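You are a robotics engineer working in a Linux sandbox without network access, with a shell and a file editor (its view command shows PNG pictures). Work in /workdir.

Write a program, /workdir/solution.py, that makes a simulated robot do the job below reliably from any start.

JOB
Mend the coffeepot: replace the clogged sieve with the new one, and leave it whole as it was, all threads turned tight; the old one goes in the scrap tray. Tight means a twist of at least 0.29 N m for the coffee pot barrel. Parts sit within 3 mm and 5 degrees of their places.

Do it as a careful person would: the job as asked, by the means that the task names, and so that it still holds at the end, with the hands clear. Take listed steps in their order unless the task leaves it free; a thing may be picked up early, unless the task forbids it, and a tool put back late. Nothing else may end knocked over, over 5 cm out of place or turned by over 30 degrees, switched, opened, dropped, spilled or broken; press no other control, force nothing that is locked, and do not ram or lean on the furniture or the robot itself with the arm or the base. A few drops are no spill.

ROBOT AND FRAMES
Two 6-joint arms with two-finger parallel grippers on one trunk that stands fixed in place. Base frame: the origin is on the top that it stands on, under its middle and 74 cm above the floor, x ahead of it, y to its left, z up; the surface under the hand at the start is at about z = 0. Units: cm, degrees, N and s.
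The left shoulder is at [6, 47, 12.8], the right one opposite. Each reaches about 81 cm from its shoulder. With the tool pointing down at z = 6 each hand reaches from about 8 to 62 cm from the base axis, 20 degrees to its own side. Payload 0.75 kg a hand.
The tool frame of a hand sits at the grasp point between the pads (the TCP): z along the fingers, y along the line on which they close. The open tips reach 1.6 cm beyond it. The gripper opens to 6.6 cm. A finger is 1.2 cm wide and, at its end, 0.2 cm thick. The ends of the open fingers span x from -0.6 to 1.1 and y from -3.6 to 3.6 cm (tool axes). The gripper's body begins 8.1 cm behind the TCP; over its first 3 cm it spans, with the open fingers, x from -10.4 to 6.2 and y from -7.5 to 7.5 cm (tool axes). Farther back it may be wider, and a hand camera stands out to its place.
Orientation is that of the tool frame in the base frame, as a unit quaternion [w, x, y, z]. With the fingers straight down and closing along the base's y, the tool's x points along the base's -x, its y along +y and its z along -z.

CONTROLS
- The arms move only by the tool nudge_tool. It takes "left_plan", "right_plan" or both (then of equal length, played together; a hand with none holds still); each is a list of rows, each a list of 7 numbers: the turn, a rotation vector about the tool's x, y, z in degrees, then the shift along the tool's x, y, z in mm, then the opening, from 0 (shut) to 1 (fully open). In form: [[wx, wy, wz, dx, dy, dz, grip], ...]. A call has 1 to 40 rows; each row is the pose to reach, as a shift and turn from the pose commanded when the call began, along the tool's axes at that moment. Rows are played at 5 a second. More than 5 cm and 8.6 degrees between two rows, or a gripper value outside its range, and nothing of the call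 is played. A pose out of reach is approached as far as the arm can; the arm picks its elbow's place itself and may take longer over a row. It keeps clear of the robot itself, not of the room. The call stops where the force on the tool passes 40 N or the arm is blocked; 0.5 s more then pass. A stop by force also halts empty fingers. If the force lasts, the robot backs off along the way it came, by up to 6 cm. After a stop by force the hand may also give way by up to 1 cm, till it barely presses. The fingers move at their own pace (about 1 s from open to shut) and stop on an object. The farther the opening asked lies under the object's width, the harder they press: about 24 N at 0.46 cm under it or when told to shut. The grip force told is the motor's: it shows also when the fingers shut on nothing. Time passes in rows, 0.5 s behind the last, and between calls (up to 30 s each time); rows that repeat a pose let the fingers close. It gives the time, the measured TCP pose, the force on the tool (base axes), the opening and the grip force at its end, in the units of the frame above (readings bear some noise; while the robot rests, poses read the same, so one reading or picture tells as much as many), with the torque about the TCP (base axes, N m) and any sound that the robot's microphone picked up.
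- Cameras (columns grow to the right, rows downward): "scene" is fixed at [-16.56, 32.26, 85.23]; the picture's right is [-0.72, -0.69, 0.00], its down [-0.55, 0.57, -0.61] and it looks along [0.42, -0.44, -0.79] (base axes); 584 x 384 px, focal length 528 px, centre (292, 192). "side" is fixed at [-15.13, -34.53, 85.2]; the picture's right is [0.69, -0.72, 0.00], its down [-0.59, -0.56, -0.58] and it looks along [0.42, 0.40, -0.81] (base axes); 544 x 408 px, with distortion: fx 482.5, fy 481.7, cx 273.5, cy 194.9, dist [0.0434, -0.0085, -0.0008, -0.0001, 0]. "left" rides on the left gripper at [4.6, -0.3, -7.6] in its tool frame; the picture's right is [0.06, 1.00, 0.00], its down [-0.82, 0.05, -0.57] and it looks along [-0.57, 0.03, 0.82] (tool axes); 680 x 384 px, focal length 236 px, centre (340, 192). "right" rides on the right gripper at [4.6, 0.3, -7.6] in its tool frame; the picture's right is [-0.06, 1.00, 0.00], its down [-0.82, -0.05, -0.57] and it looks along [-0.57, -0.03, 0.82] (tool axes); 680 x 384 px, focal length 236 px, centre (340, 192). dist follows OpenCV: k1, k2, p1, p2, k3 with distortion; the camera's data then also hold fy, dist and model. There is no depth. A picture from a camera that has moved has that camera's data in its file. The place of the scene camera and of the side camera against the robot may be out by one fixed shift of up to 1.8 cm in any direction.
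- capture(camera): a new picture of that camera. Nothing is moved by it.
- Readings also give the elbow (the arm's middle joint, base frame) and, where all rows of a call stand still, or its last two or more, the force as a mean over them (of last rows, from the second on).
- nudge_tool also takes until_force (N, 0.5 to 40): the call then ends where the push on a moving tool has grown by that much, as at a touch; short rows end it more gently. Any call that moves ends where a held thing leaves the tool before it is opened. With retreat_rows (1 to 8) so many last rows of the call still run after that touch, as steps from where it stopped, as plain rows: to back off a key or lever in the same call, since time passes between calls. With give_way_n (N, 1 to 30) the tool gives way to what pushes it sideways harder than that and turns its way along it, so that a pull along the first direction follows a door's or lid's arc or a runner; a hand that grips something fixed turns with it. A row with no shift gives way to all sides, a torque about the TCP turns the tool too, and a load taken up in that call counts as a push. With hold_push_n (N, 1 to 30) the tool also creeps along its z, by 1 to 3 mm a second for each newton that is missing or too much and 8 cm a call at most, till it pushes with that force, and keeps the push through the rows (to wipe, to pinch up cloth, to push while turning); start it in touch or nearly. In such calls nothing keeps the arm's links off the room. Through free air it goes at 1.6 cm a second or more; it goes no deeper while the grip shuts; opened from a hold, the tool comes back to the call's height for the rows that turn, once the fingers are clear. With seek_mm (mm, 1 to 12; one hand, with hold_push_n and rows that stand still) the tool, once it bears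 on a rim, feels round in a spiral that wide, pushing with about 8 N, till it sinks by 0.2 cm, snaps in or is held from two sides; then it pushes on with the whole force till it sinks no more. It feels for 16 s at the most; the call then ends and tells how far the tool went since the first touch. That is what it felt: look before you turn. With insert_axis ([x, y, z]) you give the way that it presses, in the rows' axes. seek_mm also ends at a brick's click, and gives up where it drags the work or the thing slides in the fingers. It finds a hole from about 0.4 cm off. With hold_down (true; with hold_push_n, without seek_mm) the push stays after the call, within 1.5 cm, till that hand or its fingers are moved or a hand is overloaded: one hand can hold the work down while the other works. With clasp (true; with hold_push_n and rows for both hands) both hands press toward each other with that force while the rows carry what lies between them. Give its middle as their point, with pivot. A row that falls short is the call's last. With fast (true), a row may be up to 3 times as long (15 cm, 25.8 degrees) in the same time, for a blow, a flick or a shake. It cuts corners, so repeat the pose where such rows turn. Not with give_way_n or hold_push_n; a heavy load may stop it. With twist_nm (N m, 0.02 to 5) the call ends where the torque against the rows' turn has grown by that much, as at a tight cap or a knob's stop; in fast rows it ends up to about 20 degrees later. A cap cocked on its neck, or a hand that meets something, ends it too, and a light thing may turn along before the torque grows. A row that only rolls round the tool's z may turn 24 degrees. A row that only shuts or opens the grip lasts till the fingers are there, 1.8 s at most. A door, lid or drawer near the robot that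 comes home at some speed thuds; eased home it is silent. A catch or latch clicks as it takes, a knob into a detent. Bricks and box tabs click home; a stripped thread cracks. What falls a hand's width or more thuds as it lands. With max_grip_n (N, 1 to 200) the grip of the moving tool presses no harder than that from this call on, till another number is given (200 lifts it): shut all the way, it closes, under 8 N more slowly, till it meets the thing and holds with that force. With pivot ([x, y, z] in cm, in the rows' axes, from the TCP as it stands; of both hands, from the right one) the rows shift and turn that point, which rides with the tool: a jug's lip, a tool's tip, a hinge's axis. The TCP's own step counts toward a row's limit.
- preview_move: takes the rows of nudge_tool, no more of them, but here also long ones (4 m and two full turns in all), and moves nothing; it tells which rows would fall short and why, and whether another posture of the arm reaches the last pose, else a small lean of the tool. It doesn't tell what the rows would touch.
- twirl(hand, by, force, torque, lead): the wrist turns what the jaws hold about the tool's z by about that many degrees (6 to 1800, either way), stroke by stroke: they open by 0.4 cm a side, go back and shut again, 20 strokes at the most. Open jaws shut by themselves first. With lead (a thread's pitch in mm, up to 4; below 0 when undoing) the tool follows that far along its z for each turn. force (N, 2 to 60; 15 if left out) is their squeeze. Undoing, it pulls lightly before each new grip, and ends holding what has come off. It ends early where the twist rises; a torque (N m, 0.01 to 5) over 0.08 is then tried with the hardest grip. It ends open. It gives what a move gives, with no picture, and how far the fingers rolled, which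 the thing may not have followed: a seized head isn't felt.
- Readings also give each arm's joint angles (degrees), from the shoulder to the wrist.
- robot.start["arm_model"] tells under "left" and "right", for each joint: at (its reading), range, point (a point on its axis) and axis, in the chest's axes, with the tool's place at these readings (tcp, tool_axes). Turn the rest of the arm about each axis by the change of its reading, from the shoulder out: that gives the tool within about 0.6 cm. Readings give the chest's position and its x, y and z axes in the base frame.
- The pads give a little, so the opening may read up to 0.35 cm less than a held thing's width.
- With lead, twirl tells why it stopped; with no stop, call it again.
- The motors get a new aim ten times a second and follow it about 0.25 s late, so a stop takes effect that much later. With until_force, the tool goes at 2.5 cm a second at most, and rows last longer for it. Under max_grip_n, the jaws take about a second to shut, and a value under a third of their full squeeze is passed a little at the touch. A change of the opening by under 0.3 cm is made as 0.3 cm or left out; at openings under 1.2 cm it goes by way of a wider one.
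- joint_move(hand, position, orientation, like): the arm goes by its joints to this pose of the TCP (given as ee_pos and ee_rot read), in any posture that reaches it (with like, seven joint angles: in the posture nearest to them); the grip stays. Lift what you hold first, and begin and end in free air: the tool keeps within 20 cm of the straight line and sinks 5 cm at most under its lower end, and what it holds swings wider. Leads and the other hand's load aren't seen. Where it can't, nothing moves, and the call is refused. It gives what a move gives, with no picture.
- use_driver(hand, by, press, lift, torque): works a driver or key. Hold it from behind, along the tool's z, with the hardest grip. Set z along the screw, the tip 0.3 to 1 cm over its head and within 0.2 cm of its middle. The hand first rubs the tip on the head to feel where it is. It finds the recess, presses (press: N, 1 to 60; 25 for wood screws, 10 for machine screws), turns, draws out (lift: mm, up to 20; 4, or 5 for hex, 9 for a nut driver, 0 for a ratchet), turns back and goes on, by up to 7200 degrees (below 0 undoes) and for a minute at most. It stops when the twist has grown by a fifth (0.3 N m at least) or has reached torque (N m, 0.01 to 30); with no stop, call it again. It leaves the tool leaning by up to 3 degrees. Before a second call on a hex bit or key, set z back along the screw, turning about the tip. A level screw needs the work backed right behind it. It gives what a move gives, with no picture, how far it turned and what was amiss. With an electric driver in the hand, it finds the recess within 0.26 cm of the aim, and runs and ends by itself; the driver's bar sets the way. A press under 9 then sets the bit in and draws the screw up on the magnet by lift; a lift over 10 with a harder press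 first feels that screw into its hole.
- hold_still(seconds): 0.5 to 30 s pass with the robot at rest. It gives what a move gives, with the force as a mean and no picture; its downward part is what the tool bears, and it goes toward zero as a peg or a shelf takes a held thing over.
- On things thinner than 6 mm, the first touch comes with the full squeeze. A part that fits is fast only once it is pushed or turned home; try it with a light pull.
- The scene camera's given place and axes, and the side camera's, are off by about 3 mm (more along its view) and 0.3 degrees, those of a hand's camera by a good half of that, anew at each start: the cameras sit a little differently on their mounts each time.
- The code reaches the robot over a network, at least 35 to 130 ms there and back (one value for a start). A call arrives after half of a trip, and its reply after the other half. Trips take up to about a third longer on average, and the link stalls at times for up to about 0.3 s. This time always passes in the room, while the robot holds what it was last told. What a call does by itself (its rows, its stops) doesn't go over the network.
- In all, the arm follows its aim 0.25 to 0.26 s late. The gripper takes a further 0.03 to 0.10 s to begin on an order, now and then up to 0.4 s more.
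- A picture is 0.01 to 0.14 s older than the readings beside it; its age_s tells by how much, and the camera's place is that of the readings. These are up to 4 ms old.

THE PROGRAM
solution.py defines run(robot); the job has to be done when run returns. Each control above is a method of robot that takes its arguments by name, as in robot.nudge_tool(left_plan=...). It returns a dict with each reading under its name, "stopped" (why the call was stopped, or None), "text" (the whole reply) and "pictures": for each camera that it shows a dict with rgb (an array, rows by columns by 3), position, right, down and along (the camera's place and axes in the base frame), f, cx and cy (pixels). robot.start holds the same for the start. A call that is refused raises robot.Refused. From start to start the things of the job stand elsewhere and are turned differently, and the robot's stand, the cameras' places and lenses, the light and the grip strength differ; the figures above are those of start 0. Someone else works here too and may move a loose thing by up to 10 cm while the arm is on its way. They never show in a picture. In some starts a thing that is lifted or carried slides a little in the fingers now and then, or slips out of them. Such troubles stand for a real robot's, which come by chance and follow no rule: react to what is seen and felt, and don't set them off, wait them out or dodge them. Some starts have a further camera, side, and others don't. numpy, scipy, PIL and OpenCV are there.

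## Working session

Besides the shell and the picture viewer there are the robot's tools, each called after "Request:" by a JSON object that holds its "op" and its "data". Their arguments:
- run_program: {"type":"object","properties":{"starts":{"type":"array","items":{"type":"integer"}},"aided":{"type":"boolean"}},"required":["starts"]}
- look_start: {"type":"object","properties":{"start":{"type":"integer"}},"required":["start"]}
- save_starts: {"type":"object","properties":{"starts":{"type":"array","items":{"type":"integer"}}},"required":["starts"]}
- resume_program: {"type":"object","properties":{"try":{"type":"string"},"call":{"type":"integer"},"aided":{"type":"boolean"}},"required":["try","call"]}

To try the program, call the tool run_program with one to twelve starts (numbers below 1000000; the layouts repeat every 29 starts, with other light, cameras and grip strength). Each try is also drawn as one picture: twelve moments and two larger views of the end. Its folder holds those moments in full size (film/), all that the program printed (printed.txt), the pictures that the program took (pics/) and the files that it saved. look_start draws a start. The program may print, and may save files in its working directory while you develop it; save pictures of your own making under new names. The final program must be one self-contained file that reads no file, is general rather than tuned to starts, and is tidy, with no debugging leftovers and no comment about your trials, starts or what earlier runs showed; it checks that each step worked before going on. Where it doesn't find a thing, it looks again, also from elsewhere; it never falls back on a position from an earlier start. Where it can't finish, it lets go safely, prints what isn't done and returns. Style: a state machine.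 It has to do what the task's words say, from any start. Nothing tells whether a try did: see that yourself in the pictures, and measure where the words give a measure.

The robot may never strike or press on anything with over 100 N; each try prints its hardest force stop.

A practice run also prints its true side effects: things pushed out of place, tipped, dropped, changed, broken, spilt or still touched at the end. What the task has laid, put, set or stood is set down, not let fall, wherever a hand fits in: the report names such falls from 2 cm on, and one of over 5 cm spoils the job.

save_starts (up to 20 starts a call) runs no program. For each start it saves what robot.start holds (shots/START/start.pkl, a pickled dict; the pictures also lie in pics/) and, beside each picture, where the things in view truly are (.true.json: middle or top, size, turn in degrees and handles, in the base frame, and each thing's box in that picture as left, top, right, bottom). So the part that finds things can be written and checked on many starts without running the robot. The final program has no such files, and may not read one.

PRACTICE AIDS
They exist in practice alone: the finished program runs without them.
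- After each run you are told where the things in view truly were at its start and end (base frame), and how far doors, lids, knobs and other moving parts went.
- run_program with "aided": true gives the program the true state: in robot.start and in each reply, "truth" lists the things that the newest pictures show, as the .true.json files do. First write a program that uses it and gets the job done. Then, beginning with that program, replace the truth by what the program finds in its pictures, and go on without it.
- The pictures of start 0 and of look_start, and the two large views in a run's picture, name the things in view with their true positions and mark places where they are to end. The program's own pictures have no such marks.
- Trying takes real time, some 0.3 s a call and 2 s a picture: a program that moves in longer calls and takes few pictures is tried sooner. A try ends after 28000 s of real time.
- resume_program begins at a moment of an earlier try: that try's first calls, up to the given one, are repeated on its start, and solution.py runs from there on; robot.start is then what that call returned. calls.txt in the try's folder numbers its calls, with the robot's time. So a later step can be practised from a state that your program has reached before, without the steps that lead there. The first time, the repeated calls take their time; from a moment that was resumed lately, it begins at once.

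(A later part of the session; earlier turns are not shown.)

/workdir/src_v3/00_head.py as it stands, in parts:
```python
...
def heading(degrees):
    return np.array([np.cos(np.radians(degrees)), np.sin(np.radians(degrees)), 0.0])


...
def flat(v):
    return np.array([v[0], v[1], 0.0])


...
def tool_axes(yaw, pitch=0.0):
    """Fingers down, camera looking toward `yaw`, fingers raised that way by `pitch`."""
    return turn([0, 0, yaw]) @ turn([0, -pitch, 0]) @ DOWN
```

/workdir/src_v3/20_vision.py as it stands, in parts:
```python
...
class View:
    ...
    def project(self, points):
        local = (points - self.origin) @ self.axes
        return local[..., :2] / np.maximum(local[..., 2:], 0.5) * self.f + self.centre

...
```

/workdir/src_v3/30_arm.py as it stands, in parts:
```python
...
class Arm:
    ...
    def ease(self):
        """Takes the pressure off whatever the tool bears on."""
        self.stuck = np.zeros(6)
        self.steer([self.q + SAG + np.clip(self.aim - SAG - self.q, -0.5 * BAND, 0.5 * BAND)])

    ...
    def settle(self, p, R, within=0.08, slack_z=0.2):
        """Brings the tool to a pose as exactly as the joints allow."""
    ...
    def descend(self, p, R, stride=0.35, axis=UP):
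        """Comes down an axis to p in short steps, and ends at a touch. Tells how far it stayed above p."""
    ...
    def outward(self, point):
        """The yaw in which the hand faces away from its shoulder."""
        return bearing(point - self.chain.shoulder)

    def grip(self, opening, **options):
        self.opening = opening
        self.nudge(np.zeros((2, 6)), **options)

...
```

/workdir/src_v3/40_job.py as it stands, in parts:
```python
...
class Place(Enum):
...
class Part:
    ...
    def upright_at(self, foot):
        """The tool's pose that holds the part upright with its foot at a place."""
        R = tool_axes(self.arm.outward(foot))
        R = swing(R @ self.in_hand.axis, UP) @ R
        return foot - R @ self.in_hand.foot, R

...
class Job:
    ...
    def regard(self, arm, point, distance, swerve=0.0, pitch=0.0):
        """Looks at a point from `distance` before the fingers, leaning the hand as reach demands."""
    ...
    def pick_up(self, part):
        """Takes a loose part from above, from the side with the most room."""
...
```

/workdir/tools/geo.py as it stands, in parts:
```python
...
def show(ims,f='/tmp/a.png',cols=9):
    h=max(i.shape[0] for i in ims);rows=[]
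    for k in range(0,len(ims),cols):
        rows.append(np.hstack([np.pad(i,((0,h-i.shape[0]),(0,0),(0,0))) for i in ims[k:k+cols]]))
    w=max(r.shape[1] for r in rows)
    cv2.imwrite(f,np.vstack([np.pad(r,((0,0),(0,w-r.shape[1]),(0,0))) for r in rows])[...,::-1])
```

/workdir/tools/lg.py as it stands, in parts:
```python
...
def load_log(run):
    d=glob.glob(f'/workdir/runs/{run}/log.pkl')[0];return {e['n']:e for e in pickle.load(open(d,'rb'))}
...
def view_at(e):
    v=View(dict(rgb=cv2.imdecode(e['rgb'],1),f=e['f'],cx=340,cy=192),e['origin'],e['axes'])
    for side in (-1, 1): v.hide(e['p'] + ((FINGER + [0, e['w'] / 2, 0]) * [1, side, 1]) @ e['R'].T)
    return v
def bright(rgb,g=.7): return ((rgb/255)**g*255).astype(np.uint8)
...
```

```bash
cd /workdir && W=200 ./o 042 '' 'old jug' | grep  'experiment\|!!!!\|TROUB' | head -50; grep TRUTH runs/042*/out.txt | tail -1; grep PIC runs/042*/out.txt | tail -4 | cut -c1-200
```

```text
281 l go<experiment 375s [34.73 31.05 21.97] z [0.1 0. ] q -0 88 -58 F [ 0.7  0.2 -6.1] Tz 0.04 w 5.81 32.8   
282 l go<experiment 376s [30.98 33.9  22.14] z [ 0.2 -0.3] q -0 88 -67 F [ 8.1 -5.   2.5] Tz 0.01 w 5.81 32.7   
283 l go<experiment 380s [31.   33.99 21.83] z [ -7.7 -54.6] q 66 99 -124 F [ 0.8 -0.6  2.9] Tz 0.18 w 5.81 32.7   
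284 l go<experiment 382s [31.07 33.86  8.19] z [ -6.8 -55.1] q 66 87 -151 F [2.6 2.1 2.7] Tz -0.2 w 5.81 32.2   
285 l grip<experiment 383s [31.05 33.82  8.1 ] z [ -7.  -55.1] q 66 87 -152 F [0.2 1.4 3.2] Tz -0.14 w 6.59 0.1   
286 l go<experiment 386s [30.88 33.77 22.06] z [ -7.  -55.1] q 67 99 -125 F [ 0.5 -1.9 -5.8] Tz 0.18 w 6.59 0.1   
287 l go<experiment 389s [31.09 33.94 21.78] z [-0.3 -0.1] q -0 88 -67 F [-7.3  3.9 -4.9] Tz -0.05 w 6.59 0.1   
288 l go<experiment 393s [30.97 34.02 22.14] z [0.1 0.2] q -0 88 3 F [ 1.8 -1.5 -3.5] Tz -0.02 w 6.59 0.1   
306 l go<experiment 414s [13.   15.69 22.  ] z [ 0.2 -0.4] q -0 88 3 F [ 0.3 -0.6 -6.7] Tz 0.02 w 1.86 32.8   
307 l go<experiment 417s [16.04 15.88 21.75] z [0.  0.5] q -0 88 -67 F [-3.3  8.5 -6.7] Tz 0.01 w 1.86 32.8   
308 l go<experiment 421s [16.03 16.1  22.12] z [-43.8 -33.8] q 69 95 -121 F [ 0.  -1.3  3.2] Tz 0.19 w 1.86 32.8   
309 l go<experiment 423s [15.9  15.84  9.13] z [-43.7 -34.1] q 70 86 -145 F [ 2.5 -0.7  3.8] Tz -0.21 w 1.86 33.0   
310 l grip<experiment 424s [15.84 15.84  8.95] z [-43.8 -34. ] q 70 86 -145 F [0.  0.7 2.3] Tz 0.05 w 6.59 0.1   
311 l go<experiment 427s [15.82 15.96 22.05] z [-43.9 -33.9] q 70 95 -122 F [-1.4  0.3 -6.5] Tz 0.22 w 6.59 0.0   
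312 l go<experiment 431s [16.08 15.96 21.83] z [-0.2  0.1] q 0 88 -67 F [-1.8  8.2 -5.2] Tz -0.01 w 6.59 0.0   
313 l go<experiment 434s [15.95 15.99 22.15] z [0.1 0. ] q -0 89 3 F [ 0.5 -1.9 -4.2] Tz -0.02 w 6.59 0.1   
331 l go<experiment 457s [31.18 21.63 22.02] z [-3.2 16.7] q -9 105 37 F [-0.1 -0.6 -5.8] Tz 0.0 w 1.06 32.9   
332 l go<experiment 462s [33.1  15.93 21.94] z [0.  0.1] q -0 92 -67 F [-8.5  8.5 -5.1] Tz 0.07 w 1.06 33.0   
333 l go<experiment 468s [32.99 16.09 22.14] z [-22.8 -41.1] q 110 120 -134 F [ 2.3 -0.3  2.1] Tz 0.07 w 1.06 33.0   
334 l go<experiment 470s [33.06 15.84 19.01] z [-26.4 -39. ] q 105 123 -145 F [ 7.5 -3.6 -2.7] Tz -0.19 w 1.06 33.1  stopped in row 4 (left hand): the arm was blocked (hand on something outside); the 
!!!! SIEVE_IN call 334 Trouble('the left arm was stopped: stopped in row 4 (left hand): the arm was blocked (hand on something outside); the commanded pose is now the measured one')
!!!! truth new[32.3,15.1,19.7] y167 t126 tam[18.4,18.0,1.8] y105 t102 lid[21.3,25.0,3.1] y-83 t0 bar[39.1,32.8,3.2] y-3 t85
!!!! truth new[32.3,15.1,19.7] y167 t126 tam[18.4,18.0,1.8] y105 t102 lid[21.3,25.0,3.1] y-83 t0 bar[39.1,32.8,3.2] y-3 t85
!!!! SIEVE_IN call 372 Trouble('the barrel is not to be seen')
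!!!! truth new[16.9,-2.0,22.8] y169 t6 tam[18.4,18.0,1.8] y105 t102 lid[21.3,25.0,3.1] y-83 t0 bar[39.1,33.0,2.9] y-5 t90
!!!! truth new[16.9,-2.0,22.8] y169 t6 tam[18.4,18.0,1.8] y105 t102 lid[21.3,25.0,3.1] y-83 t0 bar[39.1,33.0,2.9] y-5 t90
!!!! SIEVE_IN call 408 Trouble('the barrel is not to be seen')
!!!! truth new[17.2,-2.1,22.4] y170 t6 tam[18.4,18.0,1.8] y105 t102 lid[21.3,25.0,3.1] y-83 t0 bar[39.1,33.0,2.9] y-5 t90
!!!! truth new[17.2,-2.1,22.4] y170 t6 tam[18.4,18.0,1.8] y105 t102 lid[21.3,25.0,3.1] y-83 t0 bar[39.1,33.0,2.9] y-5 t90
!!!! SIEVE_IN call 444 Trouble('the barrel is not to be seen')
!!!! truth new[17.0,-2.0,22.5] y171 t6 tam[18.4,18.0,1.8] y105 t102 lid[21.3,25.0,3.1] y-83 t0 bar[39.1,33.0,2.9] y-5 t90
!!!! truth new[17.0,-2.0,22.6] y171 t6 tam[18.4,18.0,1.8] y105 t102 lid[21.3,25.0,3.1] y-83 t0 bar[39.1,33.0,2.9] y-5 t90
TROUBLES ['SIEVE_IN@334: the left arm was stopped: stopped in row 4 (left hand): the arm was bl', 'SIEVE_IN@372: the barrel is not to be seen', 'SIEVE_IN@408: the barrel is not to be seen', 'SIEVE_IN@
TRUTH [{'name': 'new sieve', 'centre': [30.6, 21.8, 2.2], 'size': [5.9, 5.9, 3.1], 'yaw': -131.0, 'tilt': 15, 'foot_top_z': [-0.3, 4.8]}, {'name': 'coffee tamper', 'centre': [18.4, 18.0, 1.8], 'size': [5.2, 5.2, 7.9], 'yaw': 105.0, 'tilt': 102, 'foot_top_z': [-2.6, 6.2]}, {'name': 'coffee pot lid', 'centre': [21.3, 25.0, 3.1], 'size': [6.2, 6.2, 4.6], 'yaw': -83.0, 'tilt': 0, 'foot_top_z': [0.8, 5.4]}, {'name': 'coffee pot barrel', 'centre': [38.5, 33.1, 3.0], 'size': [6.0, 6.0, 6.2], 'yaw': -6.0, 'tilt': 90, 'foot_top_z': [-0.2, 6.2]}, {'name': 'clogged sieve', 'centre': [19.0, -18.8, 2.0], 'size': [5.9, 5.9, 3.1], 'yaw': -103.0, 'tilt': 0, 'foot_top_z': [0.4, 3.5]}]
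441 PIC l jug[22.3,1.7,4.8] y-97 t0 new[29.8,-0.3,22.3] y-175 t11 tam[18.4,18.0,1.8] y105 t102 lid[21.3,25.0,3.1] y-83 t0 bar[39.1,33.0,2.9] y-5 t90 old[19.0,-18.8,2.0] y-103 t0
444 PIC l jug[22.3,1.7,4.8] y-97 t0 new[17.0,-2.0,22.5] y171 t6 tam[18.4,18.0,1.8] y105 t102 lid[21.3,25.0,3.1] y-83 t0 bar[39.1,33.0,2.9] y-5 t90 old[19.0,-18.8,2.0] y-103 t0
453 PIC l jug[22.3,1.7,4.8] y-97 t0 new[24.9,25.0,26.7] y-160 t2 tam[18.4,18.0,1.8] y105 t102 lid[21.3,25.0,3.1] y-83 t0 bar[39.1,33.0,2.9] y-5 t90 old[19.0,-18.8,2.0] y-103 t0
457 PIC l jug[22.3,1.7,4.8] y-97 t0 new[34.5,30.4,5.4] y-133 t21 tam[18.4,18.0,1.8] y105 t102 lid[21.3,25.0,3.1] y-83 t0 bar[39.9,33.1,2.9] y-2 t90 old[19.0,-18.8,2.0] y-103 t0
```

```bash
cd /workdir && grep -B1 -A1 PIC runs/042*/out.txt | grep PIC | sed -n '6,22p' | cut -c1-30 | tr '\n' ' '; ./py tools/lg.py raw 042_start33 345 348 351 354 357 360
```

```text
323 PIC l jug[22.3,1.7,4.8] y- 345 PIC l jug[22.3,1.7,4.8] y- 348 PIC l jug[22.3,1.7,4.8] y- 351 PIC l jug[22.3,1.7,4.8] y- 354 PIC l jug[22.3,1.7,4.8] y- 357 PIC l jug[22.3,1.7,4.8] y- 360 PIC l jug[22.3,1.7,4.8] y- 363 PIC l jug[22.3,1.7,4.8] y- 366 PIC l jug[22.3,1.7,4.8] y- 369 PIC l jug[22.3,1.7,4.8] y- 372 PIC l jug[22.3,1.7,4.8] y- 381 PIC l jug[22.3,1.7,4.8] y- 384 PIC l jug[22.3,1.7,4.8] y- 387 PIC l jug[22.3,1.7,4.8] y- 390 PIC l jug[22.3,1.7,4.8] y- 393 PIC l jug[22.3,1.7,4.8] y- 396 PIC l jug[22.3,1.7,4.8] y- 
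```

View /tmp/a.png

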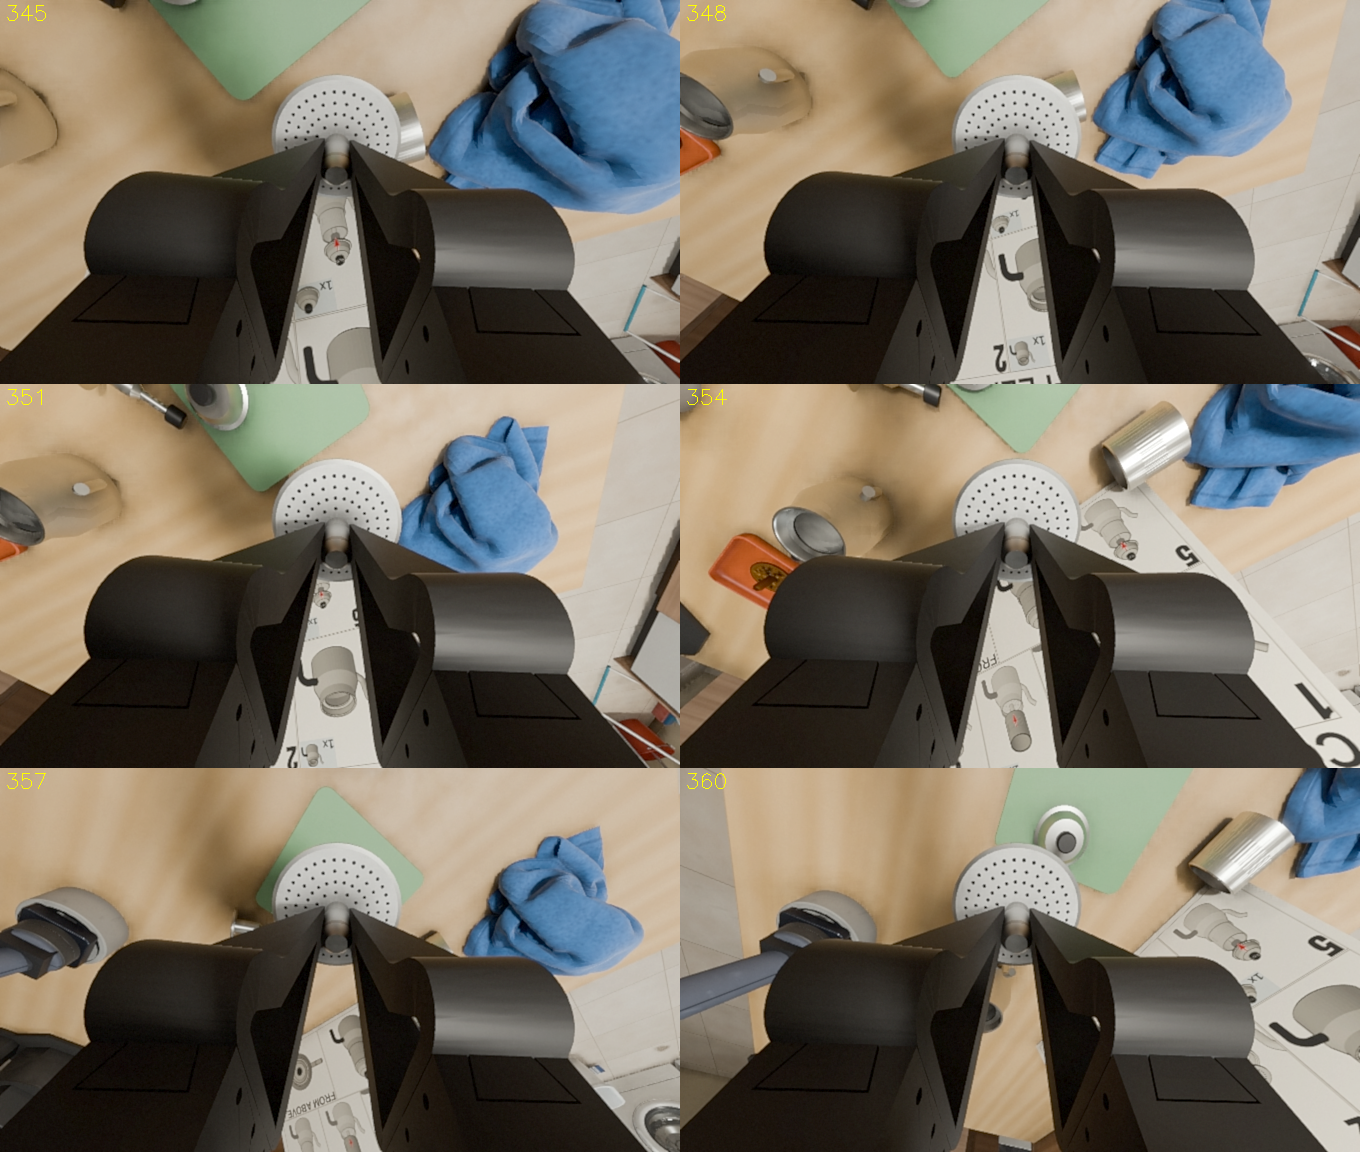

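```bash
cd /workdir && cat > dev/e13.py <<'E'
def experiment(s,part):
    arm=s.left
    def T():
        o=arm.robot.capture(camera='scene');say('TRUTH',tru(o))
    def views(at):
        for sw,pitch,d in((0,0,24),(0,0,12),(70,0,9),(-70,0,9),(0,20,7)):
            s.regard(arm,at,d,sw,pitch)
    for part,spot,sw in ((s.new,[30,16],-70),(s.lid,[18,26],-70)):
        s.pick_up(part)
        part.spot=np.array([*spot,0.0]) if part is s.new else np.array([*spot,0.8])
        p,R=part.upright_at(part.spot)
        yaw=arm.outward(p)+sw
        arm.go(flat(arm.p)+UP*16);arm.go(flat(p)+UP*16,R);arm.go(p+UP*3,tool_axes(yaw));arm.descend(p-UP*1.2,tool_axes(yaw));arm.ease()
        p=arm.p
        arm.grip(part.width+1);arm.go(p,tool_axes(yaw,-38));arm.settle(p,tool_axes(yaw,-38),0.15);arm.grip(0)
        arm.go(p+UP*7);arm.go(p+UP*7,tool_axes(yaw,85));arm.go(flat(p)+UP*7,tool_axes(yaw,85))
        arm.grip(OPEN);part.place=Place.LOST
        arm.go(flat(arm.p)+UP*20)
        arm.go(flat(p)+UP*22,tool_axes(yaw))
        T();views(flat(p)+UP*1.5)
    part=s.barrel;s.pick_up(part);p=arm.p;yaw=arm.outward(p)-70
    arm.go(flat(p)+UP*12,tool_axes(yaw));views
    for sw,pitch in((-40,35),(0,15),(40,35)):
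        pass
    arm.go(flat(p)+UP*9,tool_axes(yaw,80));arm.go(flat(p)+UP*6.5,tool_axes(yaw,80));arm.grip(OPEN);part.place=Place.LOST
    arm.go(flat(arm.p)+UP*20);arm.go(flat(p)+UP*22,tool_axes(yaw))
    T();views(flat(p)+UP*3+heading(yaw)*2)
    views(s.tamper.last_seen.at(4))
    raise SystemExit
Job.put_in=experiment
Job.stand_down=lambda s:0
TRIES=1
_r2=run
def run(robot):
    try:_r2(robot)
    except SystemExit: pass
E
./mk log main state e13
```

```text
(no output)
```

Request:
{"op": "resume_program", "data": {"try": "040_start33", "call": 260, "aided": true}}

```text
start 33: the program ran to its end; ended at 390 s after 35 calls; force stops 1, the hardest at 40 N; side effects: none; picture: runs/043_start33/film.png
truly, at the start (base frame, cm): coffee pot jug middle [18.8, 1.0, 4.8], turned -93.0 degrees; new sieve middle [30.6, 21.8, 2.2], turned -131.0 degrees; coffee pot lid middle [18.8, 1.3, 16.5], turned -93.0 degrees; coffee pot barrel middle [18.8, 1.3, 11.7], turned -93.0 degrees; pasado scrap top [18.9, -19.0, 0.4], turned -94.0 degrees; scrap tray middle [18.9, -19.0, 0.9], turned -94.0 degrees; coffee pot leaflet middle [49.4, 10.7, 13.3], turned -92.0 degrees; coffee pot board middle [22.0, 29.7, 0.4], turned -82.0 degrees
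truly, at the end (base frame, cm): coffee pot jug middle [22.2, -0.3, 4.8], turned -97.0 degrees; new sieve middle [30.3, 15.5, 1.6], turned 124.0 degrees; coffee tamper middle [12.5, 15.8, 4.0], turned -106.0 degrees; coffee pot lid middle [21.3, 25.0, 3.1], turned -83.0 degrees; coffee pot barrel middle [34.6, 31.0, 3.1], turned -145.0 degrees; clogged sieve middle [19.0, -18.8, 2.0], turned -103.0 degrees; pasado scrap top [18.9, -19.0, 0.4], turned -94.0 degrees; coffee pot leaflet middle [49.4, 10.7, 13.3], turned -92.0 degrees; coffee pot board middle [22.0, 29.7, 0.4], turned -82.0 degrees; scrap tray middle [18.9, -19.0, 0.9], turned -94.0 degrees; blue school t-shirt middle [45.0, 47.4, 3.2], its own corners (two of the hem, then the upper outer ends) [[37.1, 47.0, 0.1], [44.3, 47.8, 0.1], [49.9, 37.6, 0.1], [39.5, 55.1, 0.1]], the middle of its top edge [53.4, 45.2, 0.5], 20% lying open
```

```bash
cd /workdir && W=200 ./o 043 '' 'old jug' | grep  'experiment\|!!!!\|TROUB\|TRUTH\|PIC' | head -80
```

```text
266 PIC l new[30.6,21.8,2.2] y-131 t15 tam[12.5,15.8,4.0] y-106 t0 lid[21.3,25.0,3.1] y-83 t0 bar[34.6,31.0,3.1] y-145 t0
271 PIC l new[30.6,21.8,2.2] y-131 t15 tam[12.5,15.8,4.0] y-106 t0 lid[21.3,25.0,3.1] y-83 t0 bar[34.6,31.0,3.1] y-145 t0
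279 l go<experiment 372s [31.27 21.6  15.98] z [-2.4 16.5] q -9 93 39 F [-0.3 -0.3 -5.7] Tz 0.0 w 1.06 32.4   
280 l go<experiment 374s [30.37 15.68 16.  ] z [-0.3  3.4] q -2 83 4 F [-5.6  8.2 -2.6] Tz 0.02 w 1.06 33.0   
281 l go<experiment 378s [30.15 15.58  5.35] z [-0.2  0.2] q -0 61 -67 F [ 1.  -2.3  4.8] Tz 0.0 w 1.06 33.4   
291 l ease<experiment 386s [30.21 15.49  2.67] z [ 0.3 -0.3] q -0 56 -67 F [-2.2  1.   3. ] Tz 0.01 w 1.06 33.3   
292 l grip<experiment 387s [30.27 15.52  2.65] z [ 0.5 -0.3] q -0 56 -67 F [ 2.5 -4.1  1.7] Tz 0.01 w 2.05 0.1   
293 l go<experiment 390s [31.14 14.5   6.05] z [17.4 21.4] q -27 77 -44 F [ 2.  -6.8  0.3] Tz 0.17 w 2.05 0.1  stopped in row 8 (left hand): the force on the tool passed its limit at 40 N (the reading
!!!! SIEVE_IN call 293 Trouble('the left arm was stopped: stopped in row 8 (left hand): the force on the tool passed its limit at 40 N (the readings are from after the stop); the commanded pose is now
!!!! truth new[30.3,15.5,1.6] y124 t0 tam[12.5,15.8,4.0] y-106 t0 lid[21.3,25.0,3.1] y-83 t0 bar[34.6,31.0,3.1] y-145 t0
!!!! truth new[30.3,15.5,1.6] y124 t0 tam[12.5,15.8,4.0] y-106 t0 lid[21.3,25.0,3.1] y-83 t0 bar[34.6,31.0,3.1] y-145 t0
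TROUBLES ['SIEVE_IN@293: the left arm was stopped: stopped in row 8 (left hand): the force on t']
```

```bash
cd /workdir && cat > dev/e13.py <<'E'
def experiment(s,part):
    arm=s.left
    def T():
        o=arm.robot.capture(camera='scene');say('TRUTH',tru(o))
    def views(at):
        for sw,pitch,d in((0,0,24),(0,0,12),(70,0,9),(-70,0,9),(0,20,7)):
            s.regard(arm,at,d,sw,pitch)
    for part,spot in ((s.new,[28,34,0.]),(s.lid,[22,27,0.8])):
        s.pick_up(part)
        part.spot=np.array(spot)
        p,R=part.upright_at(part.spot)
        yaw=66
        arm.go(flat(arm.p)+UP*16);arm.go(flat(p)+UP*16,R);arm.go(p+UP*3,tool_axes(yaw));arm.descend(p-UP*1.2,tool_axes(yaw));arm.ease()
        p=arm.p
        arm.grip(part.width+1);arm.go(p,tool_axes(yaw,-38));arm.settle(p,tool_axes(yaw,-38),0.15);arm.grip(0)
        arm.go(p+UP*12);arm.go(p+UP*12,tool_axes(0));yaw=-104
        p=np.array([30,18,7.]) if part is s.new else np.array([20,22,8.5])
        arm.go(flat(p)+UP*14,tool_axes(yaw));arm.go(flat(p)+UP*14,tool_axes(yaw,85));arm.go(p,tool_axes(yaw,85))
        arm.grip(OPEN);part.place=Place.LOST
        arm.go(flat(arm.p)+UP*20)
        arm.go(flat(p)+UP*22,tool_axes(yaw))
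        T();views(flat(p)+UP*1.5)
    raise SystemExit
Job.take_off=experiment
Job.stand_down=lambda s:0
TRIES=1
_r2=run
def run(robot):
    try:_r2(robot)
    except SystemExit: pass
E
./rs 040_start33 117; ./mk log main state e13
```

```text
TAMPER_OUT
```

Request:
{"op": "resume_program", "data": {"try": "040_start33", "call": 117, "aided": true}}

```text
start 33: the program ran to its end; ended at 324 s after 111 calls; force stops 0; side effects: none; picture: runs/044_start33/film.png
truly, at the start (base frame, cm): coffee pot jug middle [18.8, 1.0, 4.8], turned -93.0 degrees; new sieve middle [30.6, 21.8, 2.2], turned -131.0 degrees; coffee pot lid middle [18.8, 1.3, 16.5], turned -93.0 degrees; coffee pot barrel middle [18.8, 1.3, 11.7], turned -93.0 degrees; pasado scrap top [18.9, -19.0, 0.4], turned -94.0 degrees; scrap tray middle [18.9, -19.0, 0.9], turned -94.0 degrees; coffee pot leaflet middle [49.4, 10.7, 13.3], turned -92.0 degrees; coffee pot board middle [22.0, 29.7, 0.4], turned -82.0 degrees
truly, at the end (base frame, cm): coffee pot jug middle [22.2, 1.7, 4.8], turned -97.0 degrees; new sieve middle [29.7, 11.4, 1.6], turned 168.0 degrees; coffee tamper middle [22.3, 2.0, 12.6], turned -97.0 degrees; coffee pot lid middle [17.8, 12.8, 2.3], turned -165.0 degrees; coffee pot barrel middle [22.3, 2.0, 11.7], turned -97.0 degrees; pasado scrap top [18.9, -19.0, 0.4], turned -94.0 degrees; coffee pot board middle [22.1, 29.7, 0.4], turned -82.0 degrees; scrap tray middle [18.9, -19.0, 0.9], turned -94.0 degrees; coffee pot leaflet middle [49.4, 10.7, 13.3], turned -92.0 degrees; blue school t-shirt middle [45.0, 47.4, 3.2], its own corners (two of the hem, then the upper outer ends) [[37.1, 47.0, 0.1], [44.3, 47.8, 0.1], [49.9, 37.6,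 0.1], [39.5, 55.1, 0.1]], the middle of its top edge [53.4, 45.2, 0.5], 20% lying open
```

```bash
cd /workdir && W=200 ./o 044 '' 'old jug bar tam' | grep  'experiment\|!!!!\|TROUB\|TRUTH\|PIC' | head -80
```

```text
122 PIC l new[30.6,21.8,2.2] y-131 t15 lid[21.3,25.0,3.1] y-83 t0
127 PIC l new[30.6,21.8,2.2] y-131 t15 lid[21.3,25.0,3.1] y-83 t0
135 l go<experiment 170s [31.12 21.25 16.13] z [-3.  16.5] q -9 95 39 F [ 0.3 -1.6 -5.8] Tz 0.01 w 1.06 33.1   
136 l go<experiment 172s [28.01 33.96 16.24] z [ 1.3 -0.3] q -1 76 4 F [ 7.4 -5.1  3.4] Tz -0.01 w 1.06 32.8   
137 l go<experiment 177s [28.13 34.02  5.3 ] z [-0.8  0.4] q -0 55 99 F [ 1.4 -0.8  4.7] Tz -0.06 w 1.06 32.7   
145 l ease<experiment 183s [28.25 33.88  3.22] z [ 0.4 -0.1] q -0 49 100 F [ 2.2  0.4 10. ] Tz -0.02 w 1.06 32.9   
146 l grip<experiment 185s [28.25 33.87  3.25] z [ 0.4 -0.1] q -0 49 100 F [-3.4  1.4 -0.4] Tz -0.02 w 2.05 0.0   
147 l go<experiment 187s [28.25 33.76  3.12] z [-14.  -32.4] q 42 62 45 F [-7.4 -0.4  0.8] Tz 0.08 w 2.05 0.1   
148 l grip<experiment 188s [28.29 33.75  3.11] z [-14.3 -32.8] q 42 62 45 F [-6.1 -1.3 -0.2] Tz 0.12 w 0.98 32.9   
149 l go<experiment 190s [28.21 34.05 15.28] z [-14.1 -33.1] q 36 83 62 F [-0.1 -1.4 -7. ] Tz 0.15 w 0.98 33.2   
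150 l go<experiment 194s [28.17 33.91 15.22] z [-0.4  0.1] q -0 76 34 F [ 8.7 -4.5  2.5] Tz 0.03 w 0.98 32.9   
151 l go<experiment 199s [30.06 18.11 13.61] z [-0.2  0.7] q -1 75 -51 F [-6.5  7.8 -3.2] Tz 0.0 w 0.98 32.5   
152 l go<experiment 203s [29.98 17.83 14.14] z [-14.1 -55.3] q 91 84 -142 F [ 1.8 -2.   3.1] Tz 0.09 w 0.98 33.0   
153 l go<experiment 204s [29.96 17.82  7.14] z [-13.7 -55.5] q 93 85 -155 F [-7.5  1.9  5.1] Tz 0.05 w 0.98 33.2   
154 l grip<experiment 206s [29.98 17.84  7.06] z [-13.7 -55.5] q 93 85 -155 F [-2.5 -0.3  1.1] Tz 0.06 w 6.59 0.0   
155 l go<experiment 208s [29.84 17.99 20.1 ] z [-14.  -55.4] q 90 85 -131 F [-1.1  0.1 -6.3] Tz -0.12 w 6.59 0.1   
156 l go<experiment 212s [29.9  17.95 21.86] z [-0.1 -0. ] q -0 90 -51 F [-5.9  8.2 -6.5] Tz -0.01 w 6.59 0.1   
TRUTH new[29.7,11.4,1.6] y168 t0 lid[21.3,25.0,3.1] y-83 t0
160 PIC l new[29.7,11.4,1.6] y168 t0 lid[21.3,25.0,3.1] y-83 t0
163 PIC l new[29.7,11.4,1.6] y168 t0 lid[21.3,25.0,3.1] y-83 t0
166 PIC l new[29.7,11.4,1.6] y168 t0 lid[21.3,25.0,3.1] y-83 t0
169 PIC l new[29.7,11.4,1.6] y168 t0 lid[21.3,25.0,3.1] y-83 t0
172 PIC l new[29.7,11.4,1.6] y168 t0 lid[21.3,25.0,3.1] y-83 t0
177 PIC l new[29.7,11.4,1.6] y168 t0 lid[21.3,25.0,3.1] y-83 t0
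182 PIC l new[29.7,11.4,1.6] y168 t0 lid[21.3,25.0,3.1] y-83 t0
189 l go<experiment 257s [22.   24.72 15.99] z [ 0.4 -0.5] q -0 76 3 F [ 0.1 -0.4 -6.2] Tz -0.03 w 1.86 32.4   
190 l go<experiment 258s [22.16 26.53 16.1 ] z [ 0.2 -0.3] q -0 77 3 F [ 4.5 -7.2  0.7] Tz -0.03 w 1.86 33.2   
191 l go<experiment 264s [22.22 26.94  8.52] z [-0.5  0.6] q -0 62 120 F [ 0.4 -1.3  4.3] Tz -0.05 w 1.86 33.1   
201 l ease<experiment 272s [22.35 26.6   5.77] z [ 0.3 -0.3] q -0 55 121 F [-0.7 -1.6  2.3] Tz 0.01 w 1.86 33.2   
202 l grip<experiment 273s [22.34 26.72  5.75] z [ 0.2 -0.1] q -0 55 121 F [-0.4 -0.2 -0.3] Tz 0.04 w 2.85 0.0   
203 l go<experiment 275s [22.32 26.7   5.81] z [-14.3 -32.1] q 48 57 59 F [ 0.1 -1.   3.1] Tz 0.14 w 2.85 0.1   
204 l grip<experiment 276s [22.31 26.7   5.81] z [-14.4 -32.4] q 48 57 59 F [ 1.2 -1.3  3.9] Tz 0.0 w 1.82 33.0   
205 l go<experiment 278s [22.32 26.65 17.89] z [-13.9 -32.5] q 39 77 81 F [ 1.2 -1.  -5.9] Tz 0.17 w 1.82 32.6   
206 l go<experiment 282s [22.46 26.58 17.68] z [-0.6 -0. ] q 0 81 54 F [ 6.2 -6.6  3.7] Tz 0.04 w 1.82 32.9   
207 l go<experiment 287s [20.06 22.09 13.54] z [-0.1  1.1] q -1 73 -40 F [ 1.6 -0.2  3.5] Tz 0.07 w 1.82 32.8   
208 l go<experiment 291s [19.93 21.87 14.18] z [-14.2 -55.3] q 90 86 -151 F [ 3.1 -2.6  3.5] Tz 0.06 w 1.82 32.5   
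209 l go<experiment 292s [20.1  21.85  8.71] z [-13.9 -55.4] q 92 85 -166 F [-5.3  1.   3.7] Tz -0.1 w 1.82 33.0   
210 l grip<experiment 294s [20.14 21.87  8.66] z [-13.8 -55.4] q 92 85 -166 F [ 1.3 -1.7 -1.9] Tz 0.07 w 6.54 0.0   
211 l go<experiment 296s [20.01 22.06 20.1 ] z [-13.4 -55.5] q 89 85 -133 F [-1.2 -1.6 -7.6] Tz 0.25 w 6.54 0.0   
212 l go<experiment 300s [20.22 22.   21.75] z [-0.5  0.1] q 0 88 -41 F [-3.5  6.8 -5.4] Tz -0.06 w 6.54 0.1   
TRUTH new[29.7,11.4,1.6] y168 t0 lid[17.8,12.8,2.3] y-165 t0
216 PIC l new[29.7,11.4,1.6] y168 t0 lid[17.8,12.8,2.3] y-165 t0
219 PIC l new[29.7,11.4,1.6] y168 t0 lid[17.8,12.8,2.3] y-165 t0
222 PIC l new[29.7,11.4,1.6] y168 t0 lid[17.8,12.8,2.3] y-165 t0
225 PIC l new[29.7,11.4,1.6] y168 t0 lid[17.8,12.8,2.3] y-165 t0
228 PIC l new[29.7,11.4,1.6] y168 t0 lid[17.8,12.8,2.3] y-165 t0
TROUBLES []
```

```bash
cd /workdir && cat > dev/e13.py <<'E'
def experiment(s,part):
    arm=s.left
    def T():
        o=arm.robot.capture(camera='scene');say('TRUTH',tru(o))
    def views(at):
        for sw,pitch,d in((0,0,24),(0,0,12),(70,0,9),(-70,0,9),(0,20,7),(130,0,9),(-130,0,7)):
            s.regard(arm,at,d,sw,pitch)
    for part,spot,yaw,z,d in ((s.barrel,[30,37],-100,6.2,2),(s.tamper,[14,17],-130,6.5,3)):
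        s.pick_up(part)
        p=np.array([*spot,0.])
        arm.go(flat(arm.p)+UP*14);arm.go(p+UP*14,tool_axes(yaw));arm.go(p+UP*14,tool_axes(yaw,72));arm.go(p+UP*z,tool_axes(yaw,72))
        arm.grip(OPEN);part.place=Place.LOST
        arm.go(flat(arm.p)+UP*20);arm.go(p+UP*22,tool_axes(yaw))
        T();t=[t for t in arm.robot.last['truth'] if part.name in t['name']][0]
        views(np.array(t['centre']))
    raise SystemExit
Job.put_in=experiment
Job.stand_down=lambda s:0
TRIES=1
_r2=run
def run(robot):
    try:_r2(robot)
    except SystemExit: pass
E
./rs 040_start33 260; ./mk log main state e13
```

```text
SIEVE_IN
```

Request:
{"op": "resume_program", "data": {"try": "040_start33", "call": 260, "aided": true}}

```text
start 33: the program ran to its end; ended at 527 s after 108 calls; force stops 0; side effects: pasado jug is still touched; picture: runs/045_start33/film.png
truly, at the start (base frame, cm): coffee pot jug middle [18.8, 1.0, 4.8], turned -93.0 degrees; new sieve middle [30.6, 21.8, 2.2], turned -131.0 degrees; coffee pot lid middle [18.8, 1.3, 16.5], turned -93.0 degrees; coffee pot barrel middle [18.8, 1.3, 11.7], turned -93.0 degrees; pasado scrap top [18.9, -19.0, 0.4], turned -94.0 degrees; scrap tray middle [18.9, -19.0, 0.9], turned -94.0 degrees; coffee pot leaflet middle [49.4, 10.7, 13.3], turned -92.0 degrees; coffee pot board middle [22.0, 29.7, 0.4], turned -82.0 degrees
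truly, at the end (base frame, cm): coffee pot jug middle [22.1, 1.7, 4.8], turned -100.0 degrees; new sieve middle [30.6, 21.8, 2.2], turned -131.0 degrees; coffee tamper middle [18.1, 13.5, 1.8], turned -29.0 degrees; coffee pot lid middle [21.6, 25.1, 3.1], turned -82.0 degrees; coffee pot barrel middle [38.8, 33.4, 3.0], turned -24.0 degrees; clogged sieve middle [19.0, -18.8, 2.0], turned -103.0 degrees; pasado scrap top [18.9, -19.0, 0.4], turned -94.0 degrees; coffee pot board middle [22.0, 29.7, 0.4], turned -82.0 degrees; coffee pot leaflet middle [48.1, 5.0, 13.3], turned -87.0 degrees; scrap tray middle [18.9, -19.0, 0.9], turned -94.0 degrees; blue school t-shirt middle [44.5, 47.6, 3.0], its own corners (two of the hem, then the upper outer ends) [[37.1, 47.0, 0.1], [44.3, 47.8, 0.1], [49.7, 37.7, 0.1], [39.5, 55.1, 0.1]], the middle of its top edge [53.4, 45.2, 0.5], 20% lying open
```

```bash
cd /workdir && W=200 ./o 045 '' 'old jug new lid' | grep  'experiment\|!!!!\|TROUB\|TRUTH\|PIC' | head -80;  ./py tools/lg.py raw 045_start33 $(grep -A30 TRUTH runs/045*/out.txt | grep PIC | cut -d' ' -f1 | sed -n '2p;3p;4p;5p;6p;7p')
```

```text
266 PIC l tam[12.5,15.8,4.0] y-106 t0 bar[34.6,31.0,3.1] y-145 t0
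270 PIC l tam[12.5,15.8,4.0] y-106 t0 bar[34.6,31.0,3.1] y-145 t0
282 l go<experiment 375s [34.93 31.08 13.99] z [-0.1 -0. ] q -0 73 -57 F [-0.8 -1.1 -7.1] Tz 0.01 w 5.81 32.9   
283 l go<experiment 377s [29.93 36.97 14.14] z [ 0.4 -0. ] q -0 73 -74 F [ 7.  -4.1  0.4] Tz 0.05 w 5.81 32.9   
284 l go<experiment 380s [30.02 36.98 13.81] z [ -9.9 -53.6] q 57 95 -140 F [ 2.3 -0.1  1.7] Tz 0.12 w 5.81 32.9   
285 l go<experiment 382s [30.12 36.92  6.32] z [ -9.6 -53.8] q 58 87 -154 F [2.7 1.  2.5] Tz -0.16 w 5.81 31.8   
286 l grip<experiment 383s [30.07 36.86  6.19] z [ -9.4 -53.8] q 58 86 -154 F [3.5 1.5 1.1] Tz -0.17 w 6.59 0.0   
287 l go<experiment 385s [29.88 36.8  19.97] z [ -9.2 -53.8] q 59 101 -129 F [ 0.2 -1.6 -6.6] Tz 0.17 w 6.59 0.1   
288 l go<experiment 389s [30.09 36.97 21.88] z [-0.1 -0.1] q -0 88 -74 F [-6.6  3.2 -5.1] Tz -0.02 w 6.59 0.1   
TRUTH tam[12.5,15.8,4.0] y-106 t0 bar[38.8,33.4,3.0] y-24 t90
293 PIC l tam[12.5,15.8,4.0] y-106 t0 bar[38.8,33.4,3.0] y-24 t90
296 PIC l tam[12.5,15.8,4.0] y-106 t0 bar[38.8,33.4,3.0] y-24 t90
299 PIC l tam[12.5,15.8,4.0] y-106 t0 bar[38.8,33.4,3.0] y-24 t90
302 PIC l tam[12.5,15.8,4.0] y-106 t0 bar[38.8,33.4,3.0] y-24 t90
305 PIC l tam[12.5,15.8,4.0] y-106 t0 bar[38.8,33.4,3.0] y-24 t90
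308 PIC l tam[12.5,15.8,4.0] y-106 t0 bar[38.8,33.4,3.0] y-24 t90
315 PIC l tam[12.5,15.8,4.0] y-106 t0 bar[38.8,33.4,3.0] y-24 t90
322 PIC l tam[12.5,15.8,4.0] y-106 t0 bar[38.8,33.4,3.0] y-24 t90
327 PIC l tam[12.5,15.8,4.0] y-106 t0 bar[38.8,33.4,3.0] y-24 t90
335 l go<experiment 464s [12.98 15.53 13.98] z [ 0.4 -0.2] q -1 73 3 F [ 0.6 -0.5 -6.7] Tz -0.01 w 1.68 32.9   
336 l go<experiment 467s [13.91 17.07 14.04] z [-0.3 -0.3] q 0 73 -52 F [ 1.8 -9.5 -0.9] Tz 0.0 w 1.68 33.5   
337 l go<experiment 471s [13.91 16.92 13.88] z [-35.3 -41.3] q 76 79 -135 F [ 0.5 -2.1  3.1] Tz 0.13 w 1.68 32.9   
338 l go<experiment 472s [14.01 16.86  7.1 ] z [-35.2 -41.8] q 80 76 -152 F [-1.8  1.9 18.4] Tz 0.56 w 1.68 33.0   
339 l grip<experiment 474s [14.09 16.78  7.16] z [-34.9 -42.2] q 81 76 -152 F [-2.1  1.4 20.2] Tz 0.11 w 6.59 0.2   
340 l go<experiment 476s [13.95 17.   19.51] z [-34.6 -42.4] q 75 82 -123 F [-1.1 -0.6 -6.8] Tz 0.26 w 6.59 0.1   
341 l go<experiment 480s [14.22 16.85 21.75] z [-0.1  0.6] q -0 88 -52 F [-1.6  6.4 -5.4] Tz -0.01 w 6.59 0.0   
TRUTH tam[18.1,13.5,1.8] y-29 t102 bar[38.8,33.4,3.0] y-24 t90
346 PIC l tam[18.1,13.5,1.8] y-29 t102 bar[38.8,33.4,3.0] y-24 t90
349 PIC l tam[18.1,13.5,1.8] y-29 t102 bar[38.8,33.4,3.0] y-24 t90
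352 PIC l tam[18.1,13.5,1.8] y-29 t102 bar[38.8,33.4,3.0] y-24 t90
355 PIC l tam[18.1,13.5,1.8] y-29 t102 bar[38.8,33.4,3.0] y-24 t90
358 PIC l tam[18.1,13.5,1.8] y-29 t102 bar[38.8,33.4,3.0] y-24 t90
361 PIC l tam[18.1,13.5,1.8] y-29 t102 bar[38.8,33.4,3.0] y-24 t90
368 PIC l tam[18.1,13.5,1.8] y-29 t102 bar[38.8,33.4,3.0] y-24 t90
TROUBLES []
```

View /tmp/a.png

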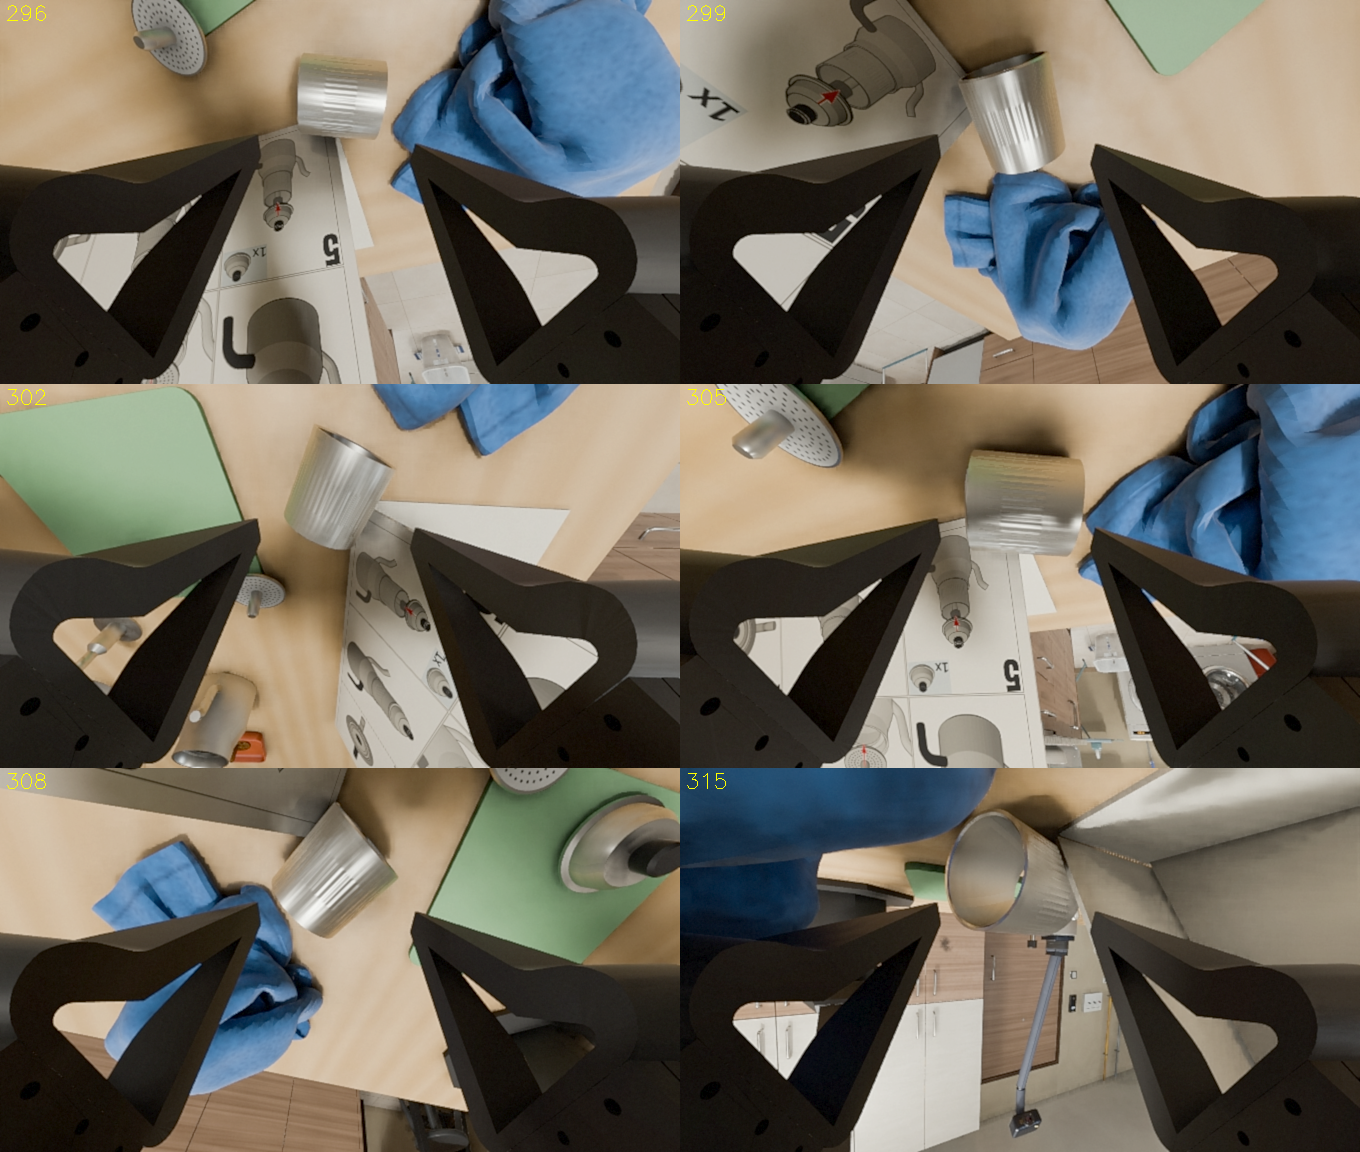

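```bash
cd /workdir && cat > /tmp/z.py <<'E'
from lg import *
L=load_log('045_start33');ims=[]
for n,name in[(296,'barrel'),(299,'barrel'),(305,'barrel'),(308,'barrel'),(346,'tamper'),(349,'tamper'),(352,'tamper'),(355,'tamper')]:
    e=L[n];v=view_at(e);t=[t for t in e['truth'] if name in t['name']][0];c=v.project(np.array(t['centre'])+[0.3,0,0])
    M=np.array([[2.2,0,0],[0,2.2,0]]);M[:,2]=165-2.2*c
    ims.append(bright(cv2.warpAffine(v.rgb,M,(330,330),flags=cv2.INTER_CUBIC),.9))
show(ims,cols=4)
E
./py /tmp/z.py
```

```text
(no output)
```

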